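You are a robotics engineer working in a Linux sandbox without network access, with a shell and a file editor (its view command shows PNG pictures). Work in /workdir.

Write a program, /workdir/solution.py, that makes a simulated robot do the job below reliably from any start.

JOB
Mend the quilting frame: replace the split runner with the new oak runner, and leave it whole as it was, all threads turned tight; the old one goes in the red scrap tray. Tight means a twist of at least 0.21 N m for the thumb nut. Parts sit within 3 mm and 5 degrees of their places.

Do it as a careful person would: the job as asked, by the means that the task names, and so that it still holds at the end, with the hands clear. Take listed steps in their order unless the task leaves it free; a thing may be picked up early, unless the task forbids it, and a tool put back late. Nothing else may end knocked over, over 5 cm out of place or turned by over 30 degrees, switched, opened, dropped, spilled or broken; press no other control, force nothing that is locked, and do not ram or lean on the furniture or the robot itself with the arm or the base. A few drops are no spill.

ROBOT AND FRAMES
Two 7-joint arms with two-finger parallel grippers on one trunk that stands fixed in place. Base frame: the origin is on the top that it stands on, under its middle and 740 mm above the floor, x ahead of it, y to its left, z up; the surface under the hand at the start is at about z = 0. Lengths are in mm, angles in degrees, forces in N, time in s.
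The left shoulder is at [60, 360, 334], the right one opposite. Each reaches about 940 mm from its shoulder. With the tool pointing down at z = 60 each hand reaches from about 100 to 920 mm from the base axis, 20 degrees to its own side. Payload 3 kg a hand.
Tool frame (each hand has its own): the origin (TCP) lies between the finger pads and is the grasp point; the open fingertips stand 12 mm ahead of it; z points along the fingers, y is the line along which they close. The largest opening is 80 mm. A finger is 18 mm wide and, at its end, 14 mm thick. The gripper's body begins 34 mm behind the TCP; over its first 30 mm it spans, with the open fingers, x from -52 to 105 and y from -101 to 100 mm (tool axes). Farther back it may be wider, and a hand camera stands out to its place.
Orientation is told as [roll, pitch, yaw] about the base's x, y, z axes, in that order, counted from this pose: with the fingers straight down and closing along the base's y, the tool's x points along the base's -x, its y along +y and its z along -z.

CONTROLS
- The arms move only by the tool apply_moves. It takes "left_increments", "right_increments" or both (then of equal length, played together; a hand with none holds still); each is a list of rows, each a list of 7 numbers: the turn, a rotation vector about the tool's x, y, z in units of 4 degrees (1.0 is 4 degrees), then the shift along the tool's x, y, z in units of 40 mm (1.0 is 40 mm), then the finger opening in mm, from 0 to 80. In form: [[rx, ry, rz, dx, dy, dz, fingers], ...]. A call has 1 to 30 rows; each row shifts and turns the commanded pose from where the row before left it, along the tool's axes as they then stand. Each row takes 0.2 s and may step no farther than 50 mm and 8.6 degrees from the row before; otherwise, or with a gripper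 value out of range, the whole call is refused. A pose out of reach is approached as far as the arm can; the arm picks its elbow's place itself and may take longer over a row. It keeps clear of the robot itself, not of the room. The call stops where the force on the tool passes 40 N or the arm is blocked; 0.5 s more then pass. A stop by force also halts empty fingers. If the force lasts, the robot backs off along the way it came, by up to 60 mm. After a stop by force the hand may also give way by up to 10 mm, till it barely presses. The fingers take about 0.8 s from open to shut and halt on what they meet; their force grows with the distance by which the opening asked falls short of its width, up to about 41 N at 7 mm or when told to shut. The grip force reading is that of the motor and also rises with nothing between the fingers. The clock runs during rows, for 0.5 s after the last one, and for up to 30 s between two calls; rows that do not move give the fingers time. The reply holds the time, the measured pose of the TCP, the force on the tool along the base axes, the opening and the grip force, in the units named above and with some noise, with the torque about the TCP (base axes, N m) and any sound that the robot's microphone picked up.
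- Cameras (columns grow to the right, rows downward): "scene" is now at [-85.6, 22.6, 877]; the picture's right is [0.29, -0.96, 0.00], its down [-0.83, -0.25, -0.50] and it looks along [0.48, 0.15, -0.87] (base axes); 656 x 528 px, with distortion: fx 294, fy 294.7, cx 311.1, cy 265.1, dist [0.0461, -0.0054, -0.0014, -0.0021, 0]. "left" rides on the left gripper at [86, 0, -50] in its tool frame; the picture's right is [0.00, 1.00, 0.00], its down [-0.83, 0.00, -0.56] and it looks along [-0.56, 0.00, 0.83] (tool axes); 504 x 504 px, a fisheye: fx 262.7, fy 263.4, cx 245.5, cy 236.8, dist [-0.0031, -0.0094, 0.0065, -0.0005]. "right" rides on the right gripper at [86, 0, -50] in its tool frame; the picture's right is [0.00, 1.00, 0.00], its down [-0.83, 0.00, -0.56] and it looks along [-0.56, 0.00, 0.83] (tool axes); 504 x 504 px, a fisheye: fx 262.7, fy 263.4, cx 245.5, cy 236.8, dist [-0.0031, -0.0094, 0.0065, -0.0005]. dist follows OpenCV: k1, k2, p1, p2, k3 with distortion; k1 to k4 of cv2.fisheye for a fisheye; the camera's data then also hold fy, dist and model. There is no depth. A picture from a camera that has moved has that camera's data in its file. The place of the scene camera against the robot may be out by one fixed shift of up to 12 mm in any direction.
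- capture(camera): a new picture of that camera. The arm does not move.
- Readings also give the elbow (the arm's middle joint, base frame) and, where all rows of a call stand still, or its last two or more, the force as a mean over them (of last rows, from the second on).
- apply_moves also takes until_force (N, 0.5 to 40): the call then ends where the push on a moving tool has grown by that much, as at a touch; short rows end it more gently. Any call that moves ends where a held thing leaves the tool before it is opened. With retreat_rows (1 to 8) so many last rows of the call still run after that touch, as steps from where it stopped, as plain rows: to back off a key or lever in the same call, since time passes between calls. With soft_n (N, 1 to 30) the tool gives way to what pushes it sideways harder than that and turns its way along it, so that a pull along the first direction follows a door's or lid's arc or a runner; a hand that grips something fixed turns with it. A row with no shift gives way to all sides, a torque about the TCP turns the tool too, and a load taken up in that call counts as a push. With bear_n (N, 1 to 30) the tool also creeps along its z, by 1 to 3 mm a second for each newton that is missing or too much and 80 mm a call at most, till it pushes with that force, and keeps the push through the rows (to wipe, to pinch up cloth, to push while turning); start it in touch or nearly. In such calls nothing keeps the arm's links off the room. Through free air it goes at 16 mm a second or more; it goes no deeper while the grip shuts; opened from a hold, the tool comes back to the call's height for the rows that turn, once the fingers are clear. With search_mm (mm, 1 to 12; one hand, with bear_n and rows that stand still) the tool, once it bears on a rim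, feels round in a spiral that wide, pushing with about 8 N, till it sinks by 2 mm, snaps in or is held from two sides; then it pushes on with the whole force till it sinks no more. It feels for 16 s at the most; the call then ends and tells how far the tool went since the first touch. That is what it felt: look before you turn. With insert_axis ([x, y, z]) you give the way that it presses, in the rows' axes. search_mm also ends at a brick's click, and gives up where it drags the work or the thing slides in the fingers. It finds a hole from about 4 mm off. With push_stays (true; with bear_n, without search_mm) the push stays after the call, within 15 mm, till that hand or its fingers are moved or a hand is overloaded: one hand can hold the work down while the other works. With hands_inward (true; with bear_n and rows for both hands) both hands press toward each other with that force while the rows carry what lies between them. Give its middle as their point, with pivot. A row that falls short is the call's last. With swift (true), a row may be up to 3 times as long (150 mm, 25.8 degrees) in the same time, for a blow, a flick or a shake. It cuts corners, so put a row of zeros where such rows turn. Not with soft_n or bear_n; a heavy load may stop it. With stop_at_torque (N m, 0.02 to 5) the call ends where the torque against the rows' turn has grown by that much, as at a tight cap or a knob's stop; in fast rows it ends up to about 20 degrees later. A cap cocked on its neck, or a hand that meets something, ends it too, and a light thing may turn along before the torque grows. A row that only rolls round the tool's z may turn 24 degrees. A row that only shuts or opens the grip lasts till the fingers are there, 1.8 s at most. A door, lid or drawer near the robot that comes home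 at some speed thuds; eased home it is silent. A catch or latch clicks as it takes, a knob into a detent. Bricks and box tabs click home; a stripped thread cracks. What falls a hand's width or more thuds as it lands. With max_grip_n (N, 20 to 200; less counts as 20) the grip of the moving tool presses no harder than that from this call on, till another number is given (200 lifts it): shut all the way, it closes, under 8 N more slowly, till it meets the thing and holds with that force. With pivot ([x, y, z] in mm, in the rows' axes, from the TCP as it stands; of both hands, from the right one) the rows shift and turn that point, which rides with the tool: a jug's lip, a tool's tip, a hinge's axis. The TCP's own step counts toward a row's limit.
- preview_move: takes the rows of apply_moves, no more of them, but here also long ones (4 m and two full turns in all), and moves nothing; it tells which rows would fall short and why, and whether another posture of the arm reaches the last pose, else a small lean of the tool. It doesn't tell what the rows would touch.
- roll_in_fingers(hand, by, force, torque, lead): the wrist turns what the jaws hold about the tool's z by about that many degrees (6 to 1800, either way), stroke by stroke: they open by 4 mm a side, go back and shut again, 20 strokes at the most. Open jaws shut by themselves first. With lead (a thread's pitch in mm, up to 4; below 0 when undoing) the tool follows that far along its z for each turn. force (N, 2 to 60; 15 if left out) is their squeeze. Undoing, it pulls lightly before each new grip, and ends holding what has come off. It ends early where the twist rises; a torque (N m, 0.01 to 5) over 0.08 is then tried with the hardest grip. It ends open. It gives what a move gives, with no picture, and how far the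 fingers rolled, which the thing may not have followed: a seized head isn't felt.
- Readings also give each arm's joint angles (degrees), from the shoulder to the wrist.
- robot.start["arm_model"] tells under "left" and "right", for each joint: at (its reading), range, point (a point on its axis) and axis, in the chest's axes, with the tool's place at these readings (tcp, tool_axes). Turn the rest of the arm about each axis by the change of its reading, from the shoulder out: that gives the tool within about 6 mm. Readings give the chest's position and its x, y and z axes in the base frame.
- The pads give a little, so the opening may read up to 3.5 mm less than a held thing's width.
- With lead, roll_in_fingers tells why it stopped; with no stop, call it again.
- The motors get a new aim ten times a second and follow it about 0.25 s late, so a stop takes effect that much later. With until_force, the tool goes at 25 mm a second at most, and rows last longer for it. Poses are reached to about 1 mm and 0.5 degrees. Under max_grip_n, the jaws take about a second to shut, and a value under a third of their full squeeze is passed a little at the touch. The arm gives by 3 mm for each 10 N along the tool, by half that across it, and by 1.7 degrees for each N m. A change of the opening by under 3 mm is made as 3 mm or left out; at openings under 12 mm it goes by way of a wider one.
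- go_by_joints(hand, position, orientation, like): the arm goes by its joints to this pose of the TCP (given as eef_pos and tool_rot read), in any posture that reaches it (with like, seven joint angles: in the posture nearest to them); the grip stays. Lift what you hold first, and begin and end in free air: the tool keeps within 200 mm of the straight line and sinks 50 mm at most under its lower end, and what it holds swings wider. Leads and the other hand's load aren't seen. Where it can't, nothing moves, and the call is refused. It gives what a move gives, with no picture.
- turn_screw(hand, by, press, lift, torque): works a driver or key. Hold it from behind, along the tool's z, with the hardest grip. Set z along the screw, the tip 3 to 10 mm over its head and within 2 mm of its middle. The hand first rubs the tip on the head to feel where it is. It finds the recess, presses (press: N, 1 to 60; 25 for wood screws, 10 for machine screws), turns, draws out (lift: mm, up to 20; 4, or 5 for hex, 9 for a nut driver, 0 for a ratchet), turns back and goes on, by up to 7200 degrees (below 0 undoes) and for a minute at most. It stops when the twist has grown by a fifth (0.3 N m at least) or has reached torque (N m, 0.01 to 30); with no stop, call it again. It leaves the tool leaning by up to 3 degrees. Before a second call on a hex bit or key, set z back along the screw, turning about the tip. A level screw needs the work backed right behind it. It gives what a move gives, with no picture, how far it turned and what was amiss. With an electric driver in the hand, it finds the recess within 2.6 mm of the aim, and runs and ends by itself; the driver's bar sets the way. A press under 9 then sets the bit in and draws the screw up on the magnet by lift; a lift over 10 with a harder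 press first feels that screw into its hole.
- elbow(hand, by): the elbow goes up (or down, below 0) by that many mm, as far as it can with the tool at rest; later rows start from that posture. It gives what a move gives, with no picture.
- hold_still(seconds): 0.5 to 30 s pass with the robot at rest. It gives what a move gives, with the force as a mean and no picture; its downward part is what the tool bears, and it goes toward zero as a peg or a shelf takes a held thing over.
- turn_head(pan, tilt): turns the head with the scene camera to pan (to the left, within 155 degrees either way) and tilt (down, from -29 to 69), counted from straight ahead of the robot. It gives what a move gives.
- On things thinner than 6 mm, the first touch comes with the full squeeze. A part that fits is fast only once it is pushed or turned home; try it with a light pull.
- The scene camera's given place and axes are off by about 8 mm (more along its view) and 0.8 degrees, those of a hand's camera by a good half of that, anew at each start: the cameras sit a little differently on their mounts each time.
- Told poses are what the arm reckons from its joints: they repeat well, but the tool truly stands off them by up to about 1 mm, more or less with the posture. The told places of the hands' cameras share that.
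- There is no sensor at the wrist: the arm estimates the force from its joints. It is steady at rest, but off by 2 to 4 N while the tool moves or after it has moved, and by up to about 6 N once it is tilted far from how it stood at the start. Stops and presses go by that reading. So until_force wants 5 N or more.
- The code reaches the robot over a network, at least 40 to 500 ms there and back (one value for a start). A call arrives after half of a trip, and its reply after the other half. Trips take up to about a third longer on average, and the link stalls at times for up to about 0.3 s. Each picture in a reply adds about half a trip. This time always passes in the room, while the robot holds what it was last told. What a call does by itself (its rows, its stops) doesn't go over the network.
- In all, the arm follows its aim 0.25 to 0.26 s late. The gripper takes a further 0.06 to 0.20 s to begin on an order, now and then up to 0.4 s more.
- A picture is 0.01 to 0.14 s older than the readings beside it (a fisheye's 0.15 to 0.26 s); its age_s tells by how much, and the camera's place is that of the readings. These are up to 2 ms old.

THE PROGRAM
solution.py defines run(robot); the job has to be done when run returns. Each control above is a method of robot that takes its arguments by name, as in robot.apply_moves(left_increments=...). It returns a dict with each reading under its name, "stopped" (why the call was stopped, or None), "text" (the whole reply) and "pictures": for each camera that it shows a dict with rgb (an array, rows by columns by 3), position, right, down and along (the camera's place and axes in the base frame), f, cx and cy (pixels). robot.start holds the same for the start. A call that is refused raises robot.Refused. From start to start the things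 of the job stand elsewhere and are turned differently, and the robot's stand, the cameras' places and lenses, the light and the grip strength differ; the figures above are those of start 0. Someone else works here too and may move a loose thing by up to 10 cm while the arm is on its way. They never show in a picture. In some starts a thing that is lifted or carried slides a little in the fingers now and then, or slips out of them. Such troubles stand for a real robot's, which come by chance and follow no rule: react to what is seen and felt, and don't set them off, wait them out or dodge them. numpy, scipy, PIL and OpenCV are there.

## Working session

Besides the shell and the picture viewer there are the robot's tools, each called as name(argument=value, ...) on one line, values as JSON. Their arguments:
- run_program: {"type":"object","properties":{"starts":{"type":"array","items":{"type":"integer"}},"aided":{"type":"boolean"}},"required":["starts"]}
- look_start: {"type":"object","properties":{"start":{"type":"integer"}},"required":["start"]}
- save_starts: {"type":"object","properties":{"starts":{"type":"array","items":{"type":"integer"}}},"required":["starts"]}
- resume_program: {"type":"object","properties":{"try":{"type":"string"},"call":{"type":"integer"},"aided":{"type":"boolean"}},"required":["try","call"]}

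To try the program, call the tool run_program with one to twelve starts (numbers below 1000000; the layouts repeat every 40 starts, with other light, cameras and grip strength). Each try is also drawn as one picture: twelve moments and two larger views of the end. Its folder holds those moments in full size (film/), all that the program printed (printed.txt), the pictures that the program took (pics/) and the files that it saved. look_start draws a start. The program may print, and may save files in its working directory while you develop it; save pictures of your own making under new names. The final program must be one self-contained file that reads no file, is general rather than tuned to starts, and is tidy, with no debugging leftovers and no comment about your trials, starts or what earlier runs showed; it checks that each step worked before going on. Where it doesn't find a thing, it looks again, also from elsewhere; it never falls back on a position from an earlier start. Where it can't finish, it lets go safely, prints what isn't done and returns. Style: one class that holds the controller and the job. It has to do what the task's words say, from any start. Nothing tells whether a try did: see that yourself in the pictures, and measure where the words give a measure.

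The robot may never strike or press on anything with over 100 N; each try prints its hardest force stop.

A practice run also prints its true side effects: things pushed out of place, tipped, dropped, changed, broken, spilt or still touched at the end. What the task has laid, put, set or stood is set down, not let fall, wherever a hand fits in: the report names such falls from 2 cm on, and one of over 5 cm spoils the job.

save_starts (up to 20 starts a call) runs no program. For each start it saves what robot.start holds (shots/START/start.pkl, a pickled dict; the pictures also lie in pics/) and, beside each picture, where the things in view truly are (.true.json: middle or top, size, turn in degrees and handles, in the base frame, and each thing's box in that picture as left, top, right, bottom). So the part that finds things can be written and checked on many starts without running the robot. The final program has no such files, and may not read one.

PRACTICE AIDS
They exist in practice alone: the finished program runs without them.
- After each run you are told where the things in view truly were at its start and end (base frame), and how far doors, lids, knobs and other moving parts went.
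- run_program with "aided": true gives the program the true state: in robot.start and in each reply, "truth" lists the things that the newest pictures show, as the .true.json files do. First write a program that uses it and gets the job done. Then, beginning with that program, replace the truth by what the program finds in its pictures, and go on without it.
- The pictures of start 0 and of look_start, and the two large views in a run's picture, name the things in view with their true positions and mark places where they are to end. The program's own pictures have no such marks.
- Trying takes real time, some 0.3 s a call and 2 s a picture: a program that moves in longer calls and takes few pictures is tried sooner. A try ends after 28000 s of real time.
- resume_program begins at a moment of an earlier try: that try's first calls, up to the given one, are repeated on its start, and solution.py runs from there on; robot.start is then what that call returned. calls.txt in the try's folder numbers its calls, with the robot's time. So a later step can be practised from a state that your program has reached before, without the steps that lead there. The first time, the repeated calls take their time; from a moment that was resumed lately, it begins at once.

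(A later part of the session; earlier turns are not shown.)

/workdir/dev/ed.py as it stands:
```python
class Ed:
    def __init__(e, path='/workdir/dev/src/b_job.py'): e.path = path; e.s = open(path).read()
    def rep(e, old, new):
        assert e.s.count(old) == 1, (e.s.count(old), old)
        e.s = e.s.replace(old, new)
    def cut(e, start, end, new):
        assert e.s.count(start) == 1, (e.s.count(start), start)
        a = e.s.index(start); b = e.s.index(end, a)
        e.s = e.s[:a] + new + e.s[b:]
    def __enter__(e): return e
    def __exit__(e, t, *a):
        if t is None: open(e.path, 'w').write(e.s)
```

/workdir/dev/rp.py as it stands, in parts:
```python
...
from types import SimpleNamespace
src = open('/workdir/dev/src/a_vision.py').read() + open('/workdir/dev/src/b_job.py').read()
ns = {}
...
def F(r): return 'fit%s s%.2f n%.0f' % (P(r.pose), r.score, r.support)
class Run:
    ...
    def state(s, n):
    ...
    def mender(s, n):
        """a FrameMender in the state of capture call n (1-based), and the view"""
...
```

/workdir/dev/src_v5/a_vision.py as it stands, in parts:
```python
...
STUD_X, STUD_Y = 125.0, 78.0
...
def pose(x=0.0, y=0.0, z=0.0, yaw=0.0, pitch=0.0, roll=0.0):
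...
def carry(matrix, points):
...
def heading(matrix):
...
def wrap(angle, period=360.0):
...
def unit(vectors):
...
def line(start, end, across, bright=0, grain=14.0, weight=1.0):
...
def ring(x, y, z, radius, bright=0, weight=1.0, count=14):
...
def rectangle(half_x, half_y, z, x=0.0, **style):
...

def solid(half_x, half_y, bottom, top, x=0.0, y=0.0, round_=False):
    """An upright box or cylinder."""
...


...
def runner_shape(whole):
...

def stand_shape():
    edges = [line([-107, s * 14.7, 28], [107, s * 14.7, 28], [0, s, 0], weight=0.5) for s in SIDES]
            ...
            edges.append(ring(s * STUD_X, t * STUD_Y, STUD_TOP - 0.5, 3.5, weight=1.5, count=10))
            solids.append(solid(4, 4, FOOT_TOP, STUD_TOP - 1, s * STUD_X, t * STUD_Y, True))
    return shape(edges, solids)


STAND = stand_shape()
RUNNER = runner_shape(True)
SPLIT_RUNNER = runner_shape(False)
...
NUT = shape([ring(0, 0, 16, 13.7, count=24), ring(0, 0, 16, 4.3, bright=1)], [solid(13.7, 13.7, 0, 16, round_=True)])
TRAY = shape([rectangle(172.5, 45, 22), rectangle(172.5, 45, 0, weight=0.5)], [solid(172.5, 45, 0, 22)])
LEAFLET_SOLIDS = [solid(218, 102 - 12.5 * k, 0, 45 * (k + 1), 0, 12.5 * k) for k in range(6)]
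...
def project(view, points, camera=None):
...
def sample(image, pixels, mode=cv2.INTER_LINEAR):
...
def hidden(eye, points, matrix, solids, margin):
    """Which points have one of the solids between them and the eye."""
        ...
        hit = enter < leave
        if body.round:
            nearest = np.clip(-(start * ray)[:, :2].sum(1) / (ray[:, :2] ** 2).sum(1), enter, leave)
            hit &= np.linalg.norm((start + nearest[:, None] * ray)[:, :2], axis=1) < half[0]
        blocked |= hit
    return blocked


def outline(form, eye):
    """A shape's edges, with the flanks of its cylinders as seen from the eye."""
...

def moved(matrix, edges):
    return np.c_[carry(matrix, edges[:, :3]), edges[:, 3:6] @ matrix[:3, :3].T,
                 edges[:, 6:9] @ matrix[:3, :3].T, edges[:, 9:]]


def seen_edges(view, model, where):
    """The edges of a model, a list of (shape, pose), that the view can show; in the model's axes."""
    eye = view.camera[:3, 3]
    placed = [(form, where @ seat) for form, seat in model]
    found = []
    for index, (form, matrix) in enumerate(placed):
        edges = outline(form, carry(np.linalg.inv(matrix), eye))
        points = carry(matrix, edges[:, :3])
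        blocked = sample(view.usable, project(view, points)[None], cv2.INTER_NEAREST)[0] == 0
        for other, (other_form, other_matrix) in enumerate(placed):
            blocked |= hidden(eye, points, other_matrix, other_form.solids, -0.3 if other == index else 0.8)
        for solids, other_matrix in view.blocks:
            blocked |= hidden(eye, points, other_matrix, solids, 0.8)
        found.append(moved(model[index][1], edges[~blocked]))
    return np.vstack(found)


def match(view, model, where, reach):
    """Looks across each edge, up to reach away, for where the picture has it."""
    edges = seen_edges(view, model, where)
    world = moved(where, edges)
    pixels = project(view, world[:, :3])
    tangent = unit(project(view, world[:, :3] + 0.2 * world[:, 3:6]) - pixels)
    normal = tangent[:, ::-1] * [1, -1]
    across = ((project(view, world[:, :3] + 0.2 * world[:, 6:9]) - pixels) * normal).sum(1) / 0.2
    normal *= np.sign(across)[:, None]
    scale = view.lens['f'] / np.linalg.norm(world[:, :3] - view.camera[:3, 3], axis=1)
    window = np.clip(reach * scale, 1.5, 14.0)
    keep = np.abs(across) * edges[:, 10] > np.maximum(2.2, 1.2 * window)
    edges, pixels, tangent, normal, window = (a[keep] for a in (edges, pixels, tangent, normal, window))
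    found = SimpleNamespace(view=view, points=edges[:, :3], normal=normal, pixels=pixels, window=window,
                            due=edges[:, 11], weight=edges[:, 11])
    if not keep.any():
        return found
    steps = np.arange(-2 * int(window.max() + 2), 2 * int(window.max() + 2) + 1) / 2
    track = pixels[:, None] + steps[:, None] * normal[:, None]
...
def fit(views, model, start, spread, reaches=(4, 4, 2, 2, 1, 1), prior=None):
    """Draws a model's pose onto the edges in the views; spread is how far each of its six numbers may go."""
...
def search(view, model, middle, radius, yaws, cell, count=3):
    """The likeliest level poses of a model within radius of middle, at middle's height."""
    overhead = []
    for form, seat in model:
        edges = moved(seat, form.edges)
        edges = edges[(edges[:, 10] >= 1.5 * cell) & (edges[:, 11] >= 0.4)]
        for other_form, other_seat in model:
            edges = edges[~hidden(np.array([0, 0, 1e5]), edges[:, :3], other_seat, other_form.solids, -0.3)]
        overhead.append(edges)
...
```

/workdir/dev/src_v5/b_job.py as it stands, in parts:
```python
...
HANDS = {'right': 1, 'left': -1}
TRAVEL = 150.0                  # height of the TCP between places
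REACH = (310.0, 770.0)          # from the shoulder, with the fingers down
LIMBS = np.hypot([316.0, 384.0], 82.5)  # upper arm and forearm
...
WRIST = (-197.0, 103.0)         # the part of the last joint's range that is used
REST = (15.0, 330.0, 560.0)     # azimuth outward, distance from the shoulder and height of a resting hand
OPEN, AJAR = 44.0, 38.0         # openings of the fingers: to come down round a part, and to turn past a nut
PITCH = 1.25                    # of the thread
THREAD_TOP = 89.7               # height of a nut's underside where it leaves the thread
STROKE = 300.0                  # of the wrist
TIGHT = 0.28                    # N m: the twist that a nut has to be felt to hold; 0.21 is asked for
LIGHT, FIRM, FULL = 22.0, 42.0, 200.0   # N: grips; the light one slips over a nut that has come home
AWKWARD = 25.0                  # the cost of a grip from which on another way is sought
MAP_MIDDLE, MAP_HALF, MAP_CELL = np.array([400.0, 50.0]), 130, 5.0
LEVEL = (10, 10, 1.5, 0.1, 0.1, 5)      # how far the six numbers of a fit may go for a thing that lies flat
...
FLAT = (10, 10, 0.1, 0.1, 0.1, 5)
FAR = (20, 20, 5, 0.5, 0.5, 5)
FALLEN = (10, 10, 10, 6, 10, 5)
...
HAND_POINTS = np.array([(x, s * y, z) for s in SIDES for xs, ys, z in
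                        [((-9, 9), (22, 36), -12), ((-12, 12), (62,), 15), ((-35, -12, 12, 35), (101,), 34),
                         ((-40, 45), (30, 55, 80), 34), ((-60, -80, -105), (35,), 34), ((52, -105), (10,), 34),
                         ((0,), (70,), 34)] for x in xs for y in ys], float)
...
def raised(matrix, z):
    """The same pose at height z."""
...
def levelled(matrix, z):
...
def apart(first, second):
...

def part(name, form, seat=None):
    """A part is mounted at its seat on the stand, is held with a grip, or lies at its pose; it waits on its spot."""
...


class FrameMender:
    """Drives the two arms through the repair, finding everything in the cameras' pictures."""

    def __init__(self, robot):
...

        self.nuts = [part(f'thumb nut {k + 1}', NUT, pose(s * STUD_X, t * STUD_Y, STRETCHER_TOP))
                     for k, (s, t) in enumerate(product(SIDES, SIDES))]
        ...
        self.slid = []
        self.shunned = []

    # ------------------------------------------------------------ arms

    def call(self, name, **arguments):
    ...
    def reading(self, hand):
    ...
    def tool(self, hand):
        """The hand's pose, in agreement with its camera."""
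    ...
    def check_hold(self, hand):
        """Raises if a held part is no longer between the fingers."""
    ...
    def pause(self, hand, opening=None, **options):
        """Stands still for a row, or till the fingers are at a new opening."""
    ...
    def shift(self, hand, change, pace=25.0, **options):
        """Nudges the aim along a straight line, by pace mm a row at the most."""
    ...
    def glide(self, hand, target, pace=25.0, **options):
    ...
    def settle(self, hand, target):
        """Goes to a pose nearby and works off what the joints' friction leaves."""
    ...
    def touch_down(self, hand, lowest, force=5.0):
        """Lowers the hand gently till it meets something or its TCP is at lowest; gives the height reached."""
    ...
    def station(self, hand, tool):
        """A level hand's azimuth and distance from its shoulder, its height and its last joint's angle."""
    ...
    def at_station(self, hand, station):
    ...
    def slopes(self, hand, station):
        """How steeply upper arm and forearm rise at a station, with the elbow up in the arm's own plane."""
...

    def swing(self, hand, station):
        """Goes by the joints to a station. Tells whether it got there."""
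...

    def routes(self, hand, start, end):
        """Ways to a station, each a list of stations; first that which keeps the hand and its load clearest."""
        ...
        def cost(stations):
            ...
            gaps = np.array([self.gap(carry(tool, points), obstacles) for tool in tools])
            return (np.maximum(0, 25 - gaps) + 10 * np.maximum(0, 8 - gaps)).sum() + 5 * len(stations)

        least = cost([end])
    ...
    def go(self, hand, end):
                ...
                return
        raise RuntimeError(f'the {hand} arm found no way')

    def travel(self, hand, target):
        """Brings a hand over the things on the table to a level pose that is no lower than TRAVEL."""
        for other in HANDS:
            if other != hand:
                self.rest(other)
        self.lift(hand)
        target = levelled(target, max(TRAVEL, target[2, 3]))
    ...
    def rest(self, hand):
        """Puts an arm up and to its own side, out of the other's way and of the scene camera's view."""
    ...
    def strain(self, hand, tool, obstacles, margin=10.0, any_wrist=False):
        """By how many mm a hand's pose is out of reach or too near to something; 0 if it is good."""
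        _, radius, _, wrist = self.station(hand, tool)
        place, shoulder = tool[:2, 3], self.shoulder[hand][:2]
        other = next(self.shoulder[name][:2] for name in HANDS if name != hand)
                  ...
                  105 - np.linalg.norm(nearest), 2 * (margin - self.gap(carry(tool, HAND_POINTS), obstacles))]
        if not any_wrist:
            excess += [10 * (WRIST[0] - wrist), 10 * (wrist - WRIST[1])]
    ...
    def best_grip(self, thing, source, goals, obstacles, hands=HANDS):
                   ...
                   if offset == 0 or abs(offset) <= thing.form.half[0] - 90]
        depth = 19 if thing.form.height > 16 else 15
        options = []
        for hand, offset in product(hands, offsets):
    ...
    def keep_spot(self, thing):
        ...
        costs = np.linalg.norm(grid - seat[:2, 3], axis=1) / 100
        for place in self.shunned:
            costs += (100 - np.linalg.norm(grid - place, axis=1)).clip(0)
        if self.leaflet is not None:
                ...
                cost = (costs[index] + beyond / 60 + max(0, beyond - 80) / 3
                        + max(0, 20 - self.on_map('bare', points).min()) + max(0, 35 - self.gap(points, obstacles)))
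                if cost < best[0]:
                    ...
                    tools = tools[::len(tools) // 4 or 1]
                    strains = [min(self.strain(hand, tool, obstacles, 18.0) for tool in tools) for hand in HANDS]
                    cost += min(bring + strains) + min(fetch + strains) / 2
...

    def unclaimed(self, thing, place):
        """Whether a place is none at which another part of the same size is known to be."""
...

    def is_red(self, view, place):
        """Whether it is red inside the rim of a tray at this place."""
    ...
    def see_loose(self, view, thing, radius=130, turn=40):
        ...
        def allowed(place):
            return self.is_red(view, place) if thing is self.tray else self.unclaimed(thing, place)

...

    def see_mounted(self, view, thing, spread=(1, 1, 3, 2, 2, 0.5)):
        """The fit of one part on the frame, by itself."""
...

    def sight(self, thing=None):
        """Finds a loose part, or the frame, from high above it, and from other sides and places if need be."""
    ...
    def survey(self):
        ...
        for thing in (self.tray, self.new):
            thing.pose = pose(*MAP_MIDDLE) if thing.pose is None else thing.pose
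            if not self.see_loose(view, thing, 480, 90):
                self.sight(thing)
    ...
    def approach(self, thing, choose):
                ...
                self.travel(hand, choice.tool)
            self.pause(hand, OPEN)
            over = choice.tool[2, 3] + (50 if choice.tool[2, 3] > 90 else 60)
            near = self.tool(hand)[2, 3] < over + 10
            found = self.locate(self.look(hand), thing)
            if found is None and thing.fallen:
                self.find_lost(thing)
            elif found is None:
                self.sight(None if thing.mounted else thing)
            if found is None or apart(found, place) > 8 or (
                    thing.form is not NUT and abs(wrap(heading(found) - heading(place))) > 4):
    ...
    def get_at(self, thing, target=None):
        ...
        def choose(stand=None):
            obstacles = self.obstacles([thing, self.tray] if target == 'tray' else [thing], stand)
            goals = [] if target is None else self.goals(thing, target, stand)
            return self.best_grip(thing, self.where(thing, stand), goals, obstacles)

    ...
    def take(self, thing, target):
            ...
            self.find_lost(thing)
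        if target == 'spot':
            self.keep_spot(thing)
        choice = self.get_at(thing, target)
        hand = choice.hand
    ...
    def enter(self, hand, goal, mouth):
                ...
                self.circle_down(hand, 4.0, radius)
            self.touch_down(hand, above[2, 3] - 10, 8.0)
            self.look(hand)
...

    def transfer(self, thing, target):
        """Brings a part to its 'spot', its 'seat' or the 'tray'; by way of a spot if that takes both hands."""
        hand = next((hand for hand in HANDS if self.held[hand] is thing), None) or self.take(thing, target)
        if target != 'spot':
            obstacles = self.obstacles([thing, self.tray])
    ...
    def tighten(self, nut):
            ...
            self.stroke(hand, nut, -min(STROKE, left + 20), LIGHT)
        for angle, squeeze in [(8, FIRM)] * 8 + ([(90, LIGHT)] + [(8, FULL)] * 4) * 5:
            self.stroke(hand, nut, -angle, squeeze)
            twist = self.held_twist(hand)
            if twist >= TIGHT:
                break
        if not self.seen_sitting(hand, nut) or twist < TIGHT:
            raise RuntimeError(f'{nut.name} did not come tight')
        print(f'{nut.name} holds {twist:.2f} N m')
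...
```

```bash
cd /workdir/dev; python3 - <<'E'
from ed import *
with Ed('/workdir/dev/src/a_vision.py') as e:
    e.cut('def solid(half_x', 'def stand_shape', '''def moved(matrix, edges):
    return np.c_[carry(matrix, edges[:, :3]), edges[:, 3:6] @ matrix[:3, :3].T,
                 edges[:, 6:9] @ matrix[:3, :3].T, edges[:, 9:]]


def solid(half_x, half_y, bottom, top, x=0.0, y=0.0, axis=None):
    """A box, or a cylinder along the axis with that index."""
    return SimpleNamespace(middle=np.array([x, y, (bottom + top) / 2]), axis=axis,
                           half=np.array([half_x, half_y, (top - bottom) / 2]))


def shape(edges, solids, roll=0):
    """A thing as it rests: upright, rolled by 90 so that its top faces -y, or rolled by 180."""
    half = np.max([np.abs(body.middle) + body.half for body in solids], 0) * [1, 1, 0.5]
    return SimpleNamespace(edges=np.vstack(edges), solids=solids, half=half, height=2 * half[2], roll=roll,
                           round=solids[0].axis == 2, depth=15.0 if half[2] < 8.5 else 2 * half[2] + 1)


def bar_shapes(half_x, half_y, height, holes, tape, **style):
    """A bar upright, on its side and, if that looks different, upside down."""
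    def box(half_y, height, **top):
        return [rectangle(half_x, half_y, height, **top), rectangle(half_x, half_y, 0, weight=0.2)]

    flanks = [moved(pose(0, height / 2, half_y, roll=90), marks) for marks in holes + tape]
    flanks += [moved(pose(0, -height / 2, half_y, roll=-90), marks) for marks in holes]
    body = [solid(half_x, half_y, 0, height)]
    shapes = [shape(box(half_y, height, **style) + holes + tape, body),
              shape(box(height / 2, 2 * half_y) + flanks, [solid(half_x, height / 2, 0, 2 * half_y)], 90)]
    return shapes + [shape(box(half_y, height) + holes, body, 180)] * bool(tape)


def runner_shapes(whole):
    tape = [rectangle(100, 10, 18.2, bright=1, grain=10.0)]
    tape += [line([-98, s * (6 + t), 18.2], [98, s * (6 + t), 18.2], [0, s * t, 0], 1, 2.0, 0.4)
             for s in SIDES for t in SIDES]
    if whole:
        tape += [ring(30.67 * k, 0, 18.2, 1.7, bright=1, weight=0.6, count=8) for k in range(-3, 4)]
    return bar_shapes(150, 15, 18, [ring(s * STUD_X, 0, 18, 4.8, bright=1) for s in SIDES], tape, weight=0.4)


def nut_shapes():
    """A thumb nut upright, on its rim and upside down; its head is 12 thick and has a boss under it."""
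    def head(z, **style):
        return ring(0, 0, z, 13.7, count=24, **style)

    hole, boss = ring(0, 0, 16, 4.3, bright=1), ring(0, 0, 16, 8.8)
    rims = np.vstack([moved(pose(0, y, 13.7, roll=90), edges) for y, edges in
                      [(8, head(16)), (8, head(4)), (24, boss)]])
    rims[:, 6:9] = unit(rims[:, 6:9] + np.outer(np.sign(rims[:, 1]), [0, 1, 0]))
    holes = [moved(pose(0, 8 * s, 13.7, roll=90 * s), hole) for s in SIDES]
    return [shape([head(16), hole], [solid(13.7, 13.7, 0, 16, axis=2)]),
            shape([rims] + holes, [solid(13.7, 6, 0, 27.4, 0, -2, 1), solid(8.8, 2, 4.9, 22.5, 0, 6, 1)], 90),
            shape([head(12), head(0, weight=0.5), hole, boss],
                  [solid(13.7, 13.7, 0, 12, axis=2), solid(8.8, 8.8, 12, 16, axis=2)], 180)]


''')
    e.rep("s * STUD_X, t * STUD_Y, True))", "s * STUD_X, t * STUD_Y, 2))")
    e.cut('RUNNER = runner_shape(True)', 'TRAY = shape', '''RUNNERS, SPLIT_RUNNERS, NUTS = runner_shapes(True), runner_shapes(False), nut_shapes()
STRETCHERS = bar_shapes(112, 14, 14, [ring(x, 0, 14, 4.7, bright=1, weight=1.5) for x in (-78, -26, 26, 78)], [],
                        bright=1)
RUNNER, STRETCHER, NUT = RUNNERS[0], STRETCHERS[0], NUTS[0]
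''')
    e.cut('        if body.round:\n            nearest', '        blocked |= hit', '''        if body.axis is not None:
            offset, way = np.delete(start, body.axis, 1), np.delete(ray, body.axis, 1)
            nearest = np.clip(-(offset * way).sum(1) / (way ** 2).sum(1), enter, leave)
            hit &= np.linalg.norm(offset + nearest[:, None] * way, axis=1) < half[0]
''')
    e.rep('''        if body.round:
            side = unit(np.cross(eye - body.middle, [0, 0, 1]))
            reach = [0, 0, body.half[2] - 1]
''','''        if body.axis is not None:
            side = unit(np.cross(eye - body.middle, np.eye(3)[body.axis]))
            reach = np.eye(3)[body.axis] * (body.half - 1)
''')
    e.cut('''def moved(matrix, edges):
    return np.c_[carry(matrix, edges[:, :3]), edges[:, 3:6] @ matrix[:3, :3].T,
                 edges[:, 6:9] @ matrix[:3, :3].T, edges[:, 9:]]


def seen_edges''', '(view, model, where):\n    """The edges of a model', 'def seen_edges')
    e.rep('''        edges = moved(seat, form.edges)
        edges = edges[(edges[:, 10] >= 1.5 * cell) & (edges[:, 11] >= 0.4)]
        for other_form, other_seat in model:
            edges = edges[~hidden(np.array([0, 0, 1e5]), edges''','''        edges = moved(seat, form.edges if form.round or form is STAND else outline(form, zenith))
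        edges = edges[(edges[:, 10] >= 1.5 * cell) & (edges[:, 11] >= 0.4) & (np.abs(edges[:, 8]) < 0.9)]
        for other_form, other_seat in model:
            edges = edges[~hidden(zenith, edges''')
    e.rep("    overhead = []\n", "    overhead, zenith = [], np.array([0, 0, 1e5])\n")
E
grep -n "is NUT\|is not NUT\|round_\|\.round\b\|RUNNER\b\|STRETCHER\b\|TRAY\b" src/b_job.py
```

```text
85:        self.stretchers = [part(f'stretcher {k + 1}', STRETCHER, pose(s * STUD_X, 0, RUNNER_TOP, 90))
87:        self.sound = part('sound runner', RUNNER, pose(0, STUD_Y, FOOT_TOP))
88:        self.split = part('split runner', SPLIT_RUNNER, pose(0, -STUD_Y, FOOT_TOP))
89:        self.new = part('new runner', RUNNER, self.split.seat)
91:        self.tray = part('scrap tray', TRAY)
176:        path = [pose(*point) @ self.aim[hand] for point in np.c_[sway.real, sway.imag, -depth * share].round(1)]
282:        placed = [(solid(33, 33, 0, 900, round_=True), np.eye(4)), (solid(76, 76, 0, 108, round_=True), np.eye(4))]
283:        placed += [(solid(95, 95, 0, 420, round_=True), pose(*shoulder[:2])) for shoulder in self.shoulder.values()]
298:                               round=np.array([body.round for body, _ in placed]))
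301:        cells = np.round((points[:, :2] - MAP_MIDDLE) / MAP_CELL).astype(int).clip(-MAP_HALF, MAP_HALF) + MAP_HALF
308:        distance = np.where(obstacles.round, np.linalg.norm(local, axis=2) - obstacles.half[:, 0],
337:        if thing.form is not NUT:
338:            reversed_cost = 6 if thing.form is STRETCHER and target == 'seat' else 0
366:            if thing.form is NUT:
403:        yaws = (0,) if thing.form is NUT else heading(seat) + np.arange(0, 180, 22.5)
450:        rim = np.vstack([carry(pose(0, s * STUD_Y, FOOT_TOP), footprint(RUNNER)) for s in SIDES]
451:                        + [carry(pose(x, 0, 0, yaw), footprint(STRETCHER) * [1, 1.3, 1])
501:            spread = (0.3, 1, 0.6, 0.1, 0.1, 1) if thing.form is NUT else (3, 2, 0.5, 0.5, 0.5, 2)
551:        edges = moved(place, seen_edges(view, [(TRAY, np.eye(4))], place))
564:        result = self.recognise(view, [(thing.form, np.eye(4))], guess, radius, cell, 0 if thing.form is NUT else turn,
567:                or result.support < (16 if thing.form is NUT else 30) or not allowed(result.pose)):
582:                and (thing.form is NUT or np.abs(error[3:]).max() < 2))
586:        fast = [(form, seat) for form, seat in self.frame_model() if form is STAND or form is NUT]
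587:        bars = [(form, seat) for form, seat in self.frame_model() if form is not STAND and form is not NUT]
699:        model, nut = [(thing.form, np.eye(4))], thing.form is NUT
815:                    thing.form is not NUT and abs(wrap(heading(found) - heading(place))) > 4):
819:            if thing.form is NUT:
850:        if thing.mounted and thing.form is NUT:
873:            if thing.form is NUT:
918:            stops = [above @ pose(-back, s * (0 if thing.form is NUT else 120)) for s in SIDES]
950:        if thing.form is not NUT:
955:        mouths = [STUD_TOP] if thing.form is NUT else [STUD_TOP, STRETCHER_TOP]
997:        climbs = np.diff(np.round(np.linspace(0, climb, count + 1), 1))
```

```bash
cd /workdir/dev; python3 - <<'E'
from ed import *
with Ed('/workdir/dev/src/a_vision.py') as e:
    e.rep("moved(seat, form.edges if form.round or form is STAND else outline(form, zenith))","moved(seat, outline(form, zenith))")
    e.rep("(np.abs(edges[:, 8]) < 0.9)]","(np.hypot(edges[:, 5], edges[:, 8]) < 0.9)]")
with Ed() as e:
    e.cut('def part(name, form', 'class FrameMender', '''def part(name, forms, seat=None):
    """A part is mounted at its seat on the stand, is held with a grip, or lies at its pose; it waits on its spot."""
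    return SimpleNamespace(name=name, forms=forms, form=forms[0], seat=seat, mounted=seat is not None, pose=None,
                           spot=None, grip=None, looks=None, first_looks=None, lost=False, fallen=False)


''')
    e.rep("{k + 1}', NUT, pose","{k + 1}', NUTS, pose")
    e.rep("{k + 1}', STRETCHER, pose","{k + 1}', STRETCHERS, pose")
    e.rep("'sound runner', RUNNER,","'sound runner', RUNNERS,")
    e.rep("'split runner', SPLIT_RUNNER,","'split runner', SPLIT_RUNNERS,")
    e.rep("'new runner', RUNNER,","'new runner', RUNNERS,")
    e.rep("'scrap tray', TRAY)","'scrap tray', [TRAY])")
    e.rep("(solid(33, 33, 0, 900, round_=True), np.eye(4)), (solid(76, 76, 0, 108, round_=True), np.eye(4))","(solid(33, 33, 0, 900, axis=2), np.eye(4)), (solid(76, 76, 0, 108, axis=2), np.eye(4))")
    e.rep("solid(95, 95, 0, 420, round_=True)","solid(95, 95, 0, 420, axis=2)")
    e.rep("[body.round for body, _ in placed]","[body.axis == 2 for body, _ in placed]")
    e.rep("        if thing.form is not NUT:\n            reversed_cost","        if not thing.form.round:\n            reversed_cost")
    e.rep("        depth = 19 if thing.form.height > 16 else 15\n        options = []","        depth, options = thing.form.depth, []")
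    e.rep("            if thing.form is NUT:\n                tools = [pose","            if thing.form.round:\n                tools = [pose")
    e.rep("yaws = (0,) if thing.form is NUT else heading(seat)","yaws = (0,) if thing.form.round else heading(seat)")
    e.rep("1) if thing.form is NUT else (3, 2,","1) if thing.form.round else (3, 2,")
    e.rep("0 if thing.form is NUT else turn,","0 if thing.form.round else turn,")
    e.rep("(16 if thing.form is NUT else 30)","(16 if thing.forms is NUTS else 30)")
    e.rep("thing.form is not NUT and abs(wrap(heading(found) - heading(place))) > 4","not thing.form.round and abs(wrap(heading(found) - heading(place))) > 4")
    e.rep("            if thing.form is NUT:\n                found = pose","            if thing.form.round:\n                found = pose")
    e.cut("    def unclaimed(self", "    def is_red", '''    def unclaimed(self, thing, form, place):
        """Whether a part of this shape could be at a place without running through another one."""
        spine = carry(place, np.linspace([-0.8, 0, 1], [0.8, 0, 1], 9) * form.half)
        others = [other for other in self.parts if other is not thing and other is not self.tray
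                  and other.grip is None and not other.lost and self.where(other) is not None]
        return not any(np.mean(np.all(np.abs(carry(np.linalg.inv(self.where(other)), spine) - [0, 0, other.form.half[2]])
                                      < other.form.half + [4, 4, 1], axis=1)) > 0.4 for other in others)

''')
    e.rep("else self.unclaimed(thing, place)","else self.unclaimed(thing, thing.form, place)")
E
sed -n '/def find_lost/,/def survey/p' src/b_job.py
```

```text
    def find_lost(self, thing):
        """Finds a part that has slipped out, at whatever height it has come to rest, by views from two sides."""
        model, nut = [(thing.form, np.eye(4))], thing.form is NUT
        yaws = [0] if nut else heading(thing.pose) + np.arange(-90, 90, 250 / thing.form.half[0])
        for attempt, shift in enumerate([(0, 0), (0, 0), (200, 0), (0, 200), (0, -200), (-200, 0)]):
            middle, views = thing.pose[:2, 3] + shift, []
            for side in (0, 90):
                views.append(self.overlook(middle, 220, heading(thing.pose) + 45 * attempt + side + np.array([0, 180])))
                self.see_frame(views[-1], 30)
            views = [self.behind(view, self.frame_model()) for view in views]
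            results = []
            for view, z in product(views, (0, 14, 28, 42, 55, 68, 82, 94)):
                for start in search(view, model, np.r_[middle, z], 170, yaws, 2.5, 5 if nut else 2):
                    start = fit([view], model, start, FALLEN, (4, 3, 2)).pose
                    results.append(fit(views, model, start, FALLEN, (5, 4, 2, 1, 1)))
            results = [found for found in results if found.pose[2, 3] > -4 and self.unclaimed(thing, found.pose)]
            best = max(results, key=lambda found: found.score ** 2 * found.support, default=None)
            if best is not None and best.score > 0.65 and best.support > (24 if nut else 60):
                thing.pose, thing.lost = best.pose, False
                thing.fallen = best.pose[2, 3] > 2.5
                return
        raise RuntimeError(f'{thing.name} was not found again')

    def survey(self):
```

```bash
cd /workdir/runs; grep -a "REFUSED" 013_start85/trace.txt | cut -c1-420 | sort | uniq -c | sort -rn | head -8; grep -a -h "REFUSED" 012*/trace.txt 013_start{107,112,114,96,88,79,78,86,90,105,80}/trace.txt | cut -c1-420 | sort | uniq -c | sort -rn | head -12; grep -a -h '!!' 012*/trace.txt 013*/trace.txt | grep -av "left the tool" | cut -c1-200 | head -20
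```

```text
     40 REFUSED go_by_joints {'hand': 'right', 'position': [255.6943361392737, 297.5991485687375, 150.0], 'orientation': [0.0, 0.0, -149.99999999999997], 'like': [73.43557309375126, 35.80983418098287, 0.0, 94.51308438066002, 0.0, 49.67708143835711, -136.56442690624874]} it found no way there; nothing moved
      1 REFUSED go_by_joints {'hand': 'right', 'position': [264.24124128991156, 223.1357671519986, 150.0], 'orientation': [0.0, 0.0, 59.999999999999986], 'like': [70.70612672951636, 25.330608102608323, 0.0, 112.25474112290624, 0.0, 42.414650774485445, 10.70612672951637]} it found no way there; nothing moved
     13 REFUSED go_by_joints {'hand': 'left', 'position': [-332.2736466477939, -39.45340245868522, 270.0], 'orientation': [0.0, 0.0, -20.325977907767623], 'like': [134.48056019051128, 5.946008675416408, 0.0, 120.76067580012486, 0.0, 53.293315524458734, 114.15458228274366]} it found no way there; nothing moved
     13 REFUSED go_by_joints {'hand': 'left', 'position': [-332.2736466477939, -39.45340245868522, 210.0], 'orientation': [0.0, 0.0, -20.325977907767623], 'like': [134.48056019051128, 11.002233787840552, 0.0, 123.80067528300096, 0.0, 45.19709092915848, 114.15458228274366]} it found no way there; nothing moved
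     13 REFUSED go_by_joints {'hand': 'left', 'position': [-332.2736466477939, -39.45340245868522, 150.0], 'orientation': [0.0, 0.0, -20.325977907767623], 'like': [134.48056019051128, 17.32045065401838, 0.0, 125.23139907126495, 0.0, 37.44815027471668, 114.15458228274366]} it found no way there; nothing moved
 1284.1 #714   !! go_by_joints stopped (left hand): the force on the tool passed its limit at 42 N (the readings are from after the stop); the commanded pose is now the measured one []
 1287.3 #717   !! go_by_joints stopped (left hand): the force on the tool passed its limit at 40 N (the readings are from after the stop); the commanded pose is now the measured one []
 1291.1 #720   !! go_by_joints stopped (left hand): the force on the tool passed its limit at 58 N (the readings are from after the stop); the commanded pose is now the measured one []
 1378.4 #870   !! go_by_joints stopped (right hand): the arm was blocked; the commanded pose is now the measured one []
 1379.9 #871   !! go_by_joints stopped (right hand): the arm was blocked (upper arm on something outside); the commanded pose is now the measured one []
 1381.3 #872   !! go_by_joints stopped (right hand): the arm was blocked (upper arm on something outside); the commanded pose is now the measured one []
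 1386.3 #875   !! go_by_joints stopped (right hand): the arm was blocked; the commanded pose is now the measured one []
 1387.6 #876   !! go_by_joints stopped (right hand): the arm was blocked; the commanded pose is now the measured one []
 1390.1 #878   !! go_by_joints stopped (right hand): the arm was blocked (upper arm on something outside); the commanded pose is now the measured one []
 1409.4 #887   !! go_by_joints stopped (right hand): the arm was blocked; the commanded pose is now the measured one []
 1410.8 #888   !! go_by_joints stopped (right hand): the arm was blocked (upper arm on something outside); the commanded pose is now the measured one []
 1415.0 #891   !! go_by_joints stopped (right hand): the arm was blocked (upper arm on something outside); the commanded pose is now the measured one []
 1420.3 #894   !! go_by_joints stopped (right hand): the arm was blocked (upper arm on something outside); the commanded pose is now the measured one []
 1435.5 #901   !! go_by_joints stopped (right hand): the arm was blocked; the commanded pose is now the measured one []
 1437.0 #902   !! go_by_joints stopped (right hand): the arm was blocked (upper arm on something outside); the commanded pose is now the measured one []
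 1439.5 #903   !! go_by_joints stopped (right hand): the arm was blocked (upper arm on something outside); the commanded pose is now the measured one []
 1445.3 #906   !! go_by_joints stopped (right hand): the arm was blocked (upper arm on something outside); the commanded pose is now the measured one []
 1461.2 #913   !! go_by_joints stopped (right hand): the arm was blocked; the commanded pose is now the measured one []
 1464.8 #916   !! go_by_joints stopped (right hand): the arm was blocked; the commanded pose is now the measured one []
 1468.0 #919   !! go_by_joints stopped (right hand): the arm was blocked; the commanded pose is now the measured one []
```

```bash
cd /workdir/dev; python3 - <<'E'
from ed import *
with Ed() as e:
    e.rep("REST = (15.0, 330.0, 560.0)  ","REST = (5.0, 330.0, 560.0)   ")
    e.rep("OPEN, AJAR =","""MEETING = (450.0, 0.0, 400.0)   # where one hand passes a part to the other
FACING = [5.0, -16.0, 4.0, 149.0, 97.0, 84.0, -43.0]    # the joints of an arm whose hand points at the other one
OPEN, AJAR =""")
    e.rep("        self.shunned = []\n","        self.shunned = []\n        self.barred = []\n")
    e.cut("    def swing(self, hand, station):","    def routes(",'''    def lean(self, hand, station):
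        """By how much too far an elbow that is drawn back stands out to its side, where a wall may be."""
        behind = max(0.0, -LIMBS[0] * np.cos(np.radians(self.slopes(hand, station)[0])))
        return max(0.0, HANDS[hand] * behind * np.sin(np.radians(station[0])) - 50)

    def by_joints(self, hand, target, like):
        """Goes by the joints to a pose. Tells whether it got there."""
        orientation = Rotation.from_matrix(target[:3, :3]).as_euler('xyz', degrees=True)
        try:
            reply = self.call('go_by_joints', hand=hand, position=target[:3, 3].tolist(),
                              orientation=orientation.tolist(), like=[float(angle) for angle in like])
        except self.robot.Refused:
            return False
        self.resting[hand] = False
        self.aim[hand] = self.reading(hand) if reply['stopped'] else target
        self.check_hold(hand)
        return not reply['stopped']

    def swing(self, hand, station):
        upper, fore = self.slopes(hand, station)
        like = [HANDS[hand] * station[0], 75.4 - upper, 0, 26.8 + upper - fore, 0, 77.8 + fore, station[3]]
        return self.by_joints(hand, self.at_station(hand, station), like)

''')
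    e.rep("""            return (np.maximum(0, 25 - gaps) + 10 * np.maximum(0, 8 - gaps)).sum() + 5 * len(stations)
""","""            lean = sum(self.lean(hand, self.station(hand, tool)) for tool in tools)
            return (np.maximum(0, 25 - gaps) + 10 * np.maximum(0, 8 - gaps)).sum() + 5 * lean + 5 * len(stations)
""")
    e.rep("""                return
        raise RuntimeError(f'the {hand} arm found no way')""","""                return
        self.barred.append((hand, self.at_station(hand, end)))
        raise RuntimeError(f'the {hand} arm found no way')""")
    e.cut("        _, radius, _, wrist = self.station(hand, tool)\n","        if not any_wrist:",'''        station, points = self.station(hand, tool), carry(tool, HAND_POINTS)
        radius, wrist, place, shoulder = station[1], station[3], tool[:2, 3], self.shoulder[hand][:2]
        other = self.shoulder[OTHER[hand]][:2]
        nearest = shoulder + (place - shoulder) * np.clip(-shoulder @ (place - shoulder) / radius ** 2, 0, 1)
        parked = other + REST[1] * np.array([np.cos(np.radians(REST[0])), HANDS[hand] * np.sin(np.radians(REST[0]))])
        excess = [REACH[0] - radius, radius - REACH[1], 150 - np.linalg.norm(points[:, :2] - other, axis=1).min(),
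                  170 - np.linalg.norm(place - parked), 40 - place[0], self.lean(hand, station),
                  105 - np.linalg.norm(nearest), 2 * (margin - self.gap(points, obstacles))]
        excess += [AWKWARD for name, failed in self.barred
                   if name == hand and apart(failed, tool) < 40 and abs(wrap(heading(failed) - heading(tool))) < 20]
''')
    e.rep("TRAVEL = 150.0 ","OTHER = {'right': 'left', 'left': 'right'}\nTRAVEL = 150.0 ")
    e.rep("""        for other in HANDS:
            if other != hand:
                self.rest(other)
""","""        self.rest(OTHER[hand])
""")
    # spots with a margin of reach
    e.rep("""        for place in self.shunned:
""","""        reach = np.min([np.linalg.norm(grid - shoulder[:2], axis=1) for shoulder in self.shoulder.values()], 0)
        costs += ((380 - reach).clip(0) + (reach - 670).clip(0) + (240 - np.linalg.norm(grid, axis=1)).clip(0)) / 25
        for place in self.shunned:
""")
    e.rep("""        yaws = (0,) if thing.form.round else heading(seat) + np.arange(0, 180, 22.5)
        best = (np.inf, None)
""","""        yaws = (0,) if thing.form.round else heading(seat) + np.arange(0, 180, 22.5)
        best, room = (np.inf, None), 18.0 + TIP * (thing.form.roll == 90)
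""")
    e.rep("max(0, 35 - self.gap(points, obstacles)))","max(0, room + 17 - self.gap(points, obstacles)))")
    e.rep("self.strain(hand, tool, obstacles, 18.0) for tool in tools","self.strain(hand, tool, obstacles, room) for tool in tools")
    e.rep("PITCH = 1.25 ","TIP = 38.0                      # how far the open hand goes sideways to tip a part off its side\nPITCH = 1.25 ")
    # seeing
    e.cut("    def unclaimed(self","    def see_mounted(",'''    def plausible(self, view, thing, form, place):
        """Whether the tray is red inside its rim at a place, or whether a part would run through no other there."""
        if thing is self.tray:
            edges = moved(place, seen_edges(view, [(TRAY, np.eye(4))], place))
            inside = (edges[:, :3] + 12 * edges[:, 6:9])[edges[:, 2] > place[2, 3] + 10]
            colours = sample(view.image, project(view, inside)[None])[0] if len(inside) else np.zeros((1, 3))
            return np.mean(colours[:, 0] > 1.8 * colours[:, 1]) > 0.6
        spine = carry(place, np.linspace([-0.8, 0, 1], [0.8, 0, 1], 9) * form.half)
        for other in self.parts:
            if other is thing or other is self.tray or other.grip is not None or other.lost:
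                continue
            if self.where(other) is not None:
                local = carry(np.linalg.inv(self.where(other)), spine) - [0, 0, other.form.half[2]]
                if np.mean(np.all(np.abs(local) < other.form.half + [4, 4, 1], axis=1)) > 0.4:
                    return False
        return True

    def see_loose(self, view, thing, radius=130, turn=40):
        """Finds a part that is neither mounted nor held. One never seen before is supposed at the likeliest place."""
        def allowed(place):
            return self.plausible(view, thing, thing.form, place)

        view, far = self.behind(view, self.frame_model()), not hasattr(view, 'hand')
        cell, spread = (4.0, FAR) if far else (2.0, FLAT if thing is self.tray else LEVEL)
        guess = pose(*MAP_MIDDLE) if thing.pose is None else thing.pose if thing.fallen else levelled(thing.pose, 0)
        result = self.recognise(view, [(thing.form, np.eye(4))], guess, radius, cell, 0 if thing.form.round else turn,
                                spread, allowed)
        found = (result.score > (0.62 if far or thing is self.tray or thing.form.roll else 0.7) and allowed(result.pose)
                 and result.doubt[:2].max() < 0.8 * cell and result.support > (16 if thing.forms is NUTS else 30))
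        if found or thing.pose is None:
            thing.pose = result.pose if thing.fallen else levelled(result.pose, 0 if far else result.pose[2, 3])
        return found

''')
    e.cut("    def sight(self, thing=None):","    def survey(self):",'''    def sight_frame(self):
        """Finds the frame from high above it; from other sides, and with the scene camera, if need be."""
        for attempt in range(4):
            if attempt == 2:
                self.find_frame()
            yaws = heading(self.stand) + 90 * attempt + np.array([0, 180])
            if self.see_frame(self.overlook(self.stand[:2, 3], 240, yaws), 250):
                return
        raise RuntimeError('the frame was not found')

    def sight(self, thing):
        """Finds a loose part from high above where it is supposed to be, or else by a search."""
        for turn in (0, 90):
            view = self.overlook(thing.pose[:2, 3], 240, heading(thing.pose) + turn + np.array([0, 180]))
            if self.see_loose(view, thing, 280, 90):
                return
        self.find_lost(thing)

    def candidates(self, views, thing, middle):
        """Fits, in all the views at once, of a part near middle: on any of its sides and at any height."""
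        for form, view, z in product(thing.forms, views, (0, 25, 50, 68, 82)):
            model, long = [(form, np.eye(4))], form.half[0] > 50
            yaws = [0] if form.round else np.arange(0, 180 if long else 360, 250 / form.half[0])
            for start in search(view, model, np.r_[middle, z], 170, yaws, 2.5, 2 if long else 4):
                start = fit([view], model, start, FALLEN, (4, 3, 2)).pose
                for turn in (0, 180) if long and form.roll == 90 else (0,):
                    found = fit(views, model, start @ pose(yaw=turn), FALLEN, (8, 5, 4, 2, 1, 1))
                    if found.pose[2, 3] > -3 and self.plausible(view, thing, form, found.pose):
                        yield SimpleNamespace(form=form, **vars(found))

    def find_lost(self, thing):
        """Finds a part however it has come to rest, from three sides; where it went missing, then all over."""
        thing.lost, last = True, thing.pose[:2, 3]
        places = sorted(product((220, 500), (-300, 0, 300, 560)), key=lambda place: np.linalg.norm(place - last))
        for attempt, middle in enumerate([last, last, *np.array(places)]):
            views = []
            for side in (0, 120, 240):
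                views.append(self.overlook(middle, 220, 60 * attempt + side + np.array([0, 30, -30])))
                self.see_frame(views[-1], 30)
            views = [self.behind(view, self.frame_model()) for view in views]
            best = max(self.candidates(views, thing, middle), key=lambda found: found.score ** 2 * found.support,
                       default=None)
            if best is not None and best.score > 0.62 and best.support > (36 if thing.forms is NUTS else 90):
                thing.form, thing.pose, thing.lost = best.form, best.pose, False
                thing.fallen = best.pose[2, 3] > 2.5
                return
        raise RuntimeError(f'{thing.name} was not found')

''')
    e.rep("""            thing.pose = pose(*MAP_MIDDLE) if thing.pose is None else thing.pose
            if not self.see_loose(view, thing, 480, 90):""","""            if not self.see_loose(view, thing, 480, 90):""")
    e.rep("""            if found is None and thing.fallen:
                self.find_lost(thing)
            elif found is None:
                self.sight(None if thing.mounted else thing)
""","""            if found is None and thing.mounted:
                self.sight_frame()
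            elif found is None and (thing.fallen or thing.form.roll):
                self.find_lost(thing)
            elif found is None:
                self.sight(thing)
""")
    e.rep("""        self.pause(hand, OPEN)
        self.sight()
""","""        self.pause(hand, OPEN)
        self.sight_frame()
""")
    e.rep("""            goals = [] if target is None else self.goals(thing, target, stand)
""","""            goals = [] if target is None or thing.form.roll else self.goals(thing, target, stand)
""")
    e.rep("""        if target == 'spot':
            self.keep_spot(thing)
        choice = self.get_at""","""        if target == 'spot':
            self.keep_spot(thing)
        choice = self.get_at""")
    e.rep("            self.touch_down(hand, above[2, 3] - 10, 8.0)","            self.touch_down(hand, above[2, 3] - 9, 8.0)")
    e.cut("    def transfer(self, thing, target):","        if target != 'spot':",'''    def pass_over(self, giver):
        """Gives a part that is upside down to the other hand, which faces this one and so has it upright."""
        thing, taker = self.held[giver], OTHER[giver]
        form, (x, y, z) = thing.form, thing.grip[:3, 3]
        self.ready(taker)
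        for hand in HANDS:
            self.rest(hand)
        self.pause(taker, OPEN + 10)
        offer = pose(*MEETING, roll=90 * HANDS[giver]) @ pose(yaw=45 * form.round)
        beside = pose(x if form.round else np.copysign(max(abs(x), 35), x), y, z + form.height - form.depth)
        beside = beside @ pose(roll=180) @ pose(yaw=90 * form.round)
        if not (self.by_joints(giver, offer, FACING) and self.by_joints(taker, offer @ beside @ pose(z=90), FACING)):
            raise RuntimeError('the hands could not be brought to face each other')
        try:
            self.settle(taker, self.tool(giver) @ beside @ pose(z=30))
            if not self.glide(taker, self.tool(giver) @ beside, 3.0, until_force=10.0):
                raise RuntimeError(f'the other hand could not be brought round {thing.name}')
            self.pause(taker, 0, max_grip_n=FULL)
            if abs(self.state[taker + '_grip_width'] - 2 * form.half[1]) > 4.5:
                self.pause(taker, OPEN + 10)
                raise RuntimeError(f'the other hand did not get hold of {thing.name}')
            upright = np.linalg.inv(self.tool(taker)) @ self.tool(giver) @ thing.grip @ pose(z=form.height, roll=180)
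            thing.grip = pose(*upright[:3, 3]) if form.round else upright
            thing.form, thing.looks, self.held[giver], self.held[taker] = thing.forms[0], None, None, thing
            self.pause(giver, OPEN + 10)
        finally:
            for hand in (giver, taker):
                self.shift(hand, [0, 0, 90, 0, 0, 0], 10.0)
        return taker

    def set_upright(self, hand):
        """Turns the held part, which came to rest the wrong way up, and leaves it on a spot."""
        thing = self.held[hand]
        if thing.form.roll == 180:
            self.lay_down(self.pass_over(hand), 'spot')
            return
        self.lay_down(hand, 'spot')
        hand = self.get_at(thing).hand
        self.glide(hand, pose(*(TIP * thing.pose[:3, 1])) @ self.tool(hand), 3.0, until_force=10.0)
        self.find_lost(thing)

    def transfer(self, thing, target):
        """Brings a part to its 'spot', its 'seat' or the 'tray'; by way of a spot if that takes both hands."""
        hand = next((hand for hand in HANDS if self.held[hand] is thing), None) or self.take(thing, target)
        for _ in range(3):
            if thing.form.roll:
                self.set_upright(hand)
                hand = self.take(thing, target)
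        if thing.form.roll:
            raise RuntimeError(f'{thing.name} could not be set upright')
''')
    e.rep("""        for angle, squeeze in [(8, FIRM)] * 8 + ([(90, LIGHT)] + [(8, FULL)] * 4) * 5:
            self.stroke(hand, nut, -angle, squeeze)
            twist = self.held_twist(hand)
            if twist >= TIGHT:
                break
        if not self.seen_sitting(hand, nut) or twist < TIGHT:
""","""        for count, (angle, squeeze) in enumerate([(8, FIRM)] * 8 + ([(90, LIGHT)] + [(8, FULL)] * 4) * 5):
            self.stroke(hand, nut, -angle, squeeze)
            twist = self.held_twist(hand)
            tight = twist >= np.interp(count, (7, 22), TIGHT)
            if tight:
                break
        if not self.seen_sitting(hand, nut) or not tight:
""")
    e.rep("TIGHT = 0.28                    # N m: the twist that a nut has to be felt to hold; 0.21 is asked for",
          "TIGHT = (0.28, 0.23)            # N m that a nut has to be felt to hold, early and after many strokes; 0.21 is asked")
E
grep -n "unclaimed\|is_red\|self.sight(" src/b_job.py; python3 - <<'E'
import time
from rp import *
for name,caps,k in (('013_start114',(321,324),'new'),('013_start80',(860,863),3)):
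    R=Run(name); mv=[R.mender(n) for n in caps]; m=mv[-1][0]; views=[m.behind(v,m.frame_model()) for _,v in mv]
    t=m.new if k=='new' else m.nuts[k]
    t0=time.time(); c=sorted(m.candidates(views,t,t.pose[:2,3]),key=lambda f:-f.score**2*f.support)
    print(name,time.time()-t0)
    seen=[]
    for f in c:
        if any(f.form is g.form and apart(f.pose,g.pose)<3 and abs(wrap(heading(f.pose)-heading(g.pose)))<5 for g in seen): continue
        seen.append(f); print('  ',f.form.roll,F(f),Rotation.from_matrix(f.pose[:3,:3]).as_euler('xyz',degrees=True)[:2])
        if len(seen)>6: break
E
```

```text
764:                self.sight(thing)
844:                self.sight(thing)
013_start114 13.420217514038086
   90 fit(431.9 58.4 46.6 y-179.5) s0.91 n253 [-9.96 11.52]
   90 fit(437.6 58.9 47.4 y-179.4) s0.89 n248 [-10.47  11.25]
   90 fit(431.9 58.7 46.5 y0.5) s0.88 n253 [ 10.32 -11.47]
   90 fit(442.9 58.9 48.3 y-179.5) s0.88 n248 [-10.33  11.27]
   90 fit(423.6 58.5 44.7 y-179.4) s0.88 n240 [-10.16  11.2 ]
   90 fit(437.7 58.9 47.4 y0.6) s0.85 n250 [ 10.46 -11.19]
   90 fit(414.4 58.4 42.9 y-179.5) s0.87 n237 [-10.16  11.38]
013_start80 10.297675848007202
   180 fit(135.8 -51.4 -0.1 y0.2) s0.81 n126 [-1.03  1.51]
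   180 fit(139.1 -45.9 9.3 y-0.4) s0.52 n80 [ 5.84 -1.84]
   90 fit(233.3 -117.3 67.7 y-0.4) s0.46 n69 [-4.3  -0.71]
   90 fit(335.7 -90.4 77.7 y75.6) s0.53 n41 [ 2.18 -1.58]
   180 fit(38.3 -28.2 58.6 y0.5) s0.41 n64 [2.81 7.64]
   90 fit(238.3 -116.4 68.3 y-4.0) s0.40 n63 [ 1.43 -0.52]
   90 fit(-3.1 22.4 0.8 y-49.8) s0.41 n60 [-8.28 -0.35]
```

```bash
cd /workdir/dev; cat > src/d_drop.py <<'E'


# ======== drop harness (development only)
for _n in 'pass_over set_upright sight_frame'.split(): _wrap(_n, enter=True)
_wrap('by_joints', lambda s, r, h, *a: str(np.round(s.state[h + '_joint angles']))) if VERBOSE else None
def _truth(self, thing):
    r = self.robot.capture(camera='scene') if False else self.state
    name = {'thumb': 'thumb nut', 'new': 'oak runner', 'split': 'split runner', 'stretcher': 'frame stretcher'}[thing.name.split()[0]]
    c = [t for t in r.get('truth', {}).get('things', []) if t['name'] == name] if isinstance(r.get('truth'), dict) else [t for t in r.get('truth', []) if t['name'] == name]
    if not c: return 'no truth'
    mid = carry(thing.pose, [0, 0, thing.form.half[2]])
    t = min(c, key=lambda t: np.linalg.norm(np.array(t['centre']) - mid))
    return 'mid %s truth %s size %s yaw %s tilt %s err %.1f' % (mid.round(), t['centre'], t['size'], t['yaw'], t['tilt'], np.linalg.norm(np.array(t['centre']) - mid))
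_fl = FrameMender.find_lost
def _find_lost(self, thing):
    _fl(self, thing)
    print('FOUND #%d' % len(_LOG['calls']), thing.name, 'roll', thing.form.roll, _p(thing.pose), Rotation.from_matrix(thing.pose[:3, :3]).as_euler('xyz', degrees=True)[:2].round(), _truth(self, thing))
FrameMender.find_lost = _find_lost
_take = FrameMender.take
_dropped = {}
def _drop(self, hand, thing, target, mode, rng):
    print('DROP #%d' % len(_LOG['calls']), thing.name, target, mode)
    if mode == 'flip':
        hand = self.pass_over(hand)
        thing.form = thing.forms[-1]
        self.lay_down(hand, 'spot')
        thing.form, thing.lost = thing.forms[0], True
        raise RuntimeError('test flip')
    if mode == 'side':
        self.keep_spot(thing)
        goal = self.best_goal(hand, thing.grip, self.goals(thing, 'spot'), self.obstacles([thing]))[1]
        tool = raised(goal @ np.linalg.inv(thing.grip), 185)
        if thing.form.round:
            st = self.station(hand, tool); st[3] = 0; st[2] = 150
            self.travel(hand, self.at_station(hand, st))
            self.shift(hand, [0, 0, 0, 0, -rng.uniform(55, 75), 0])
        else:
            self.travel(hand, tool)
            self.shift(hand, [0, 0, 0, rng.choice([-1, 1]) * rng.uniform(45, 55), 0, 0])
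    else:
        here = self.tool(hand)
        if target == 'spot': self.keep_spot(thing)
        there = self.best_goal(hand, thing.grip, self.goals(thing, target), self.obstacles([thing]))[1] @ np.linalg.inv(thing.grip)
        a, b = self.station(hand, here), self.station(hand, raised(there, 150))
        st = a + rng.uniform(0, 1) * (b - a)
        self.travel(hand, self.at_station(hand, st))
        self.shift(hand, [0, 0, 0, *(rng.uniform(-1, 1, 2) * ([25, 25] if thing.form.round else [25, 6])), 0])
    self.pause(hand, 50)
def _take2(self, thing, target):
    hand = _take(self, thing, target)
    rng = self.__dict__.setdefault('rng', np.random.default_rng(int(abs(self.robot.start['left_eef_pos'][0]) * 10 + abs(self.robot.start['right_eef_pos'][1]) * 1000)))
    if thing.form.roll: return hand
    key = (thing.name, target)
    todo = _dropped.setdefault(key, list(SCHEDULE(thing, target, rng)))
    if todo: _drop(self, hand, thing, target, todo.pop(0), rng)
    return hand
FrameMender.take = _take2
E
cat > build_drop.sh <<'E'
#!/bin/bash
# $1: file with VERBOSE, SCHEDULE and optional overrides
cd /workdir/dev; cat src/a_vision.py src/b_job.py src/c_debug.py $1 src/d_drop.py > ../solution.py
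python3 -m py_compile ../solution.py && rm -rf ../__pycache__ && wc -l ../solution.py
E
chmod +x build_drop.sh
cat > s_mech.py <<'E'
VERBOSE = True
def SCHEDULE(thing, target, rng):
    return ['flip', 'side'] if thing.forms is not NUTS else ['flip', 'side', 'side']
def _steps(self):
    return [('find', self.prepare, ()), ('new', self.transfer, (self.new, 'spot')), ('nut', self.transfer, (self.nuts[0], 'spot'))]
FrameMender.steps = _steps
E
./build_drop.sh s_mech.py
```

```text
1768 ../solution.py
```

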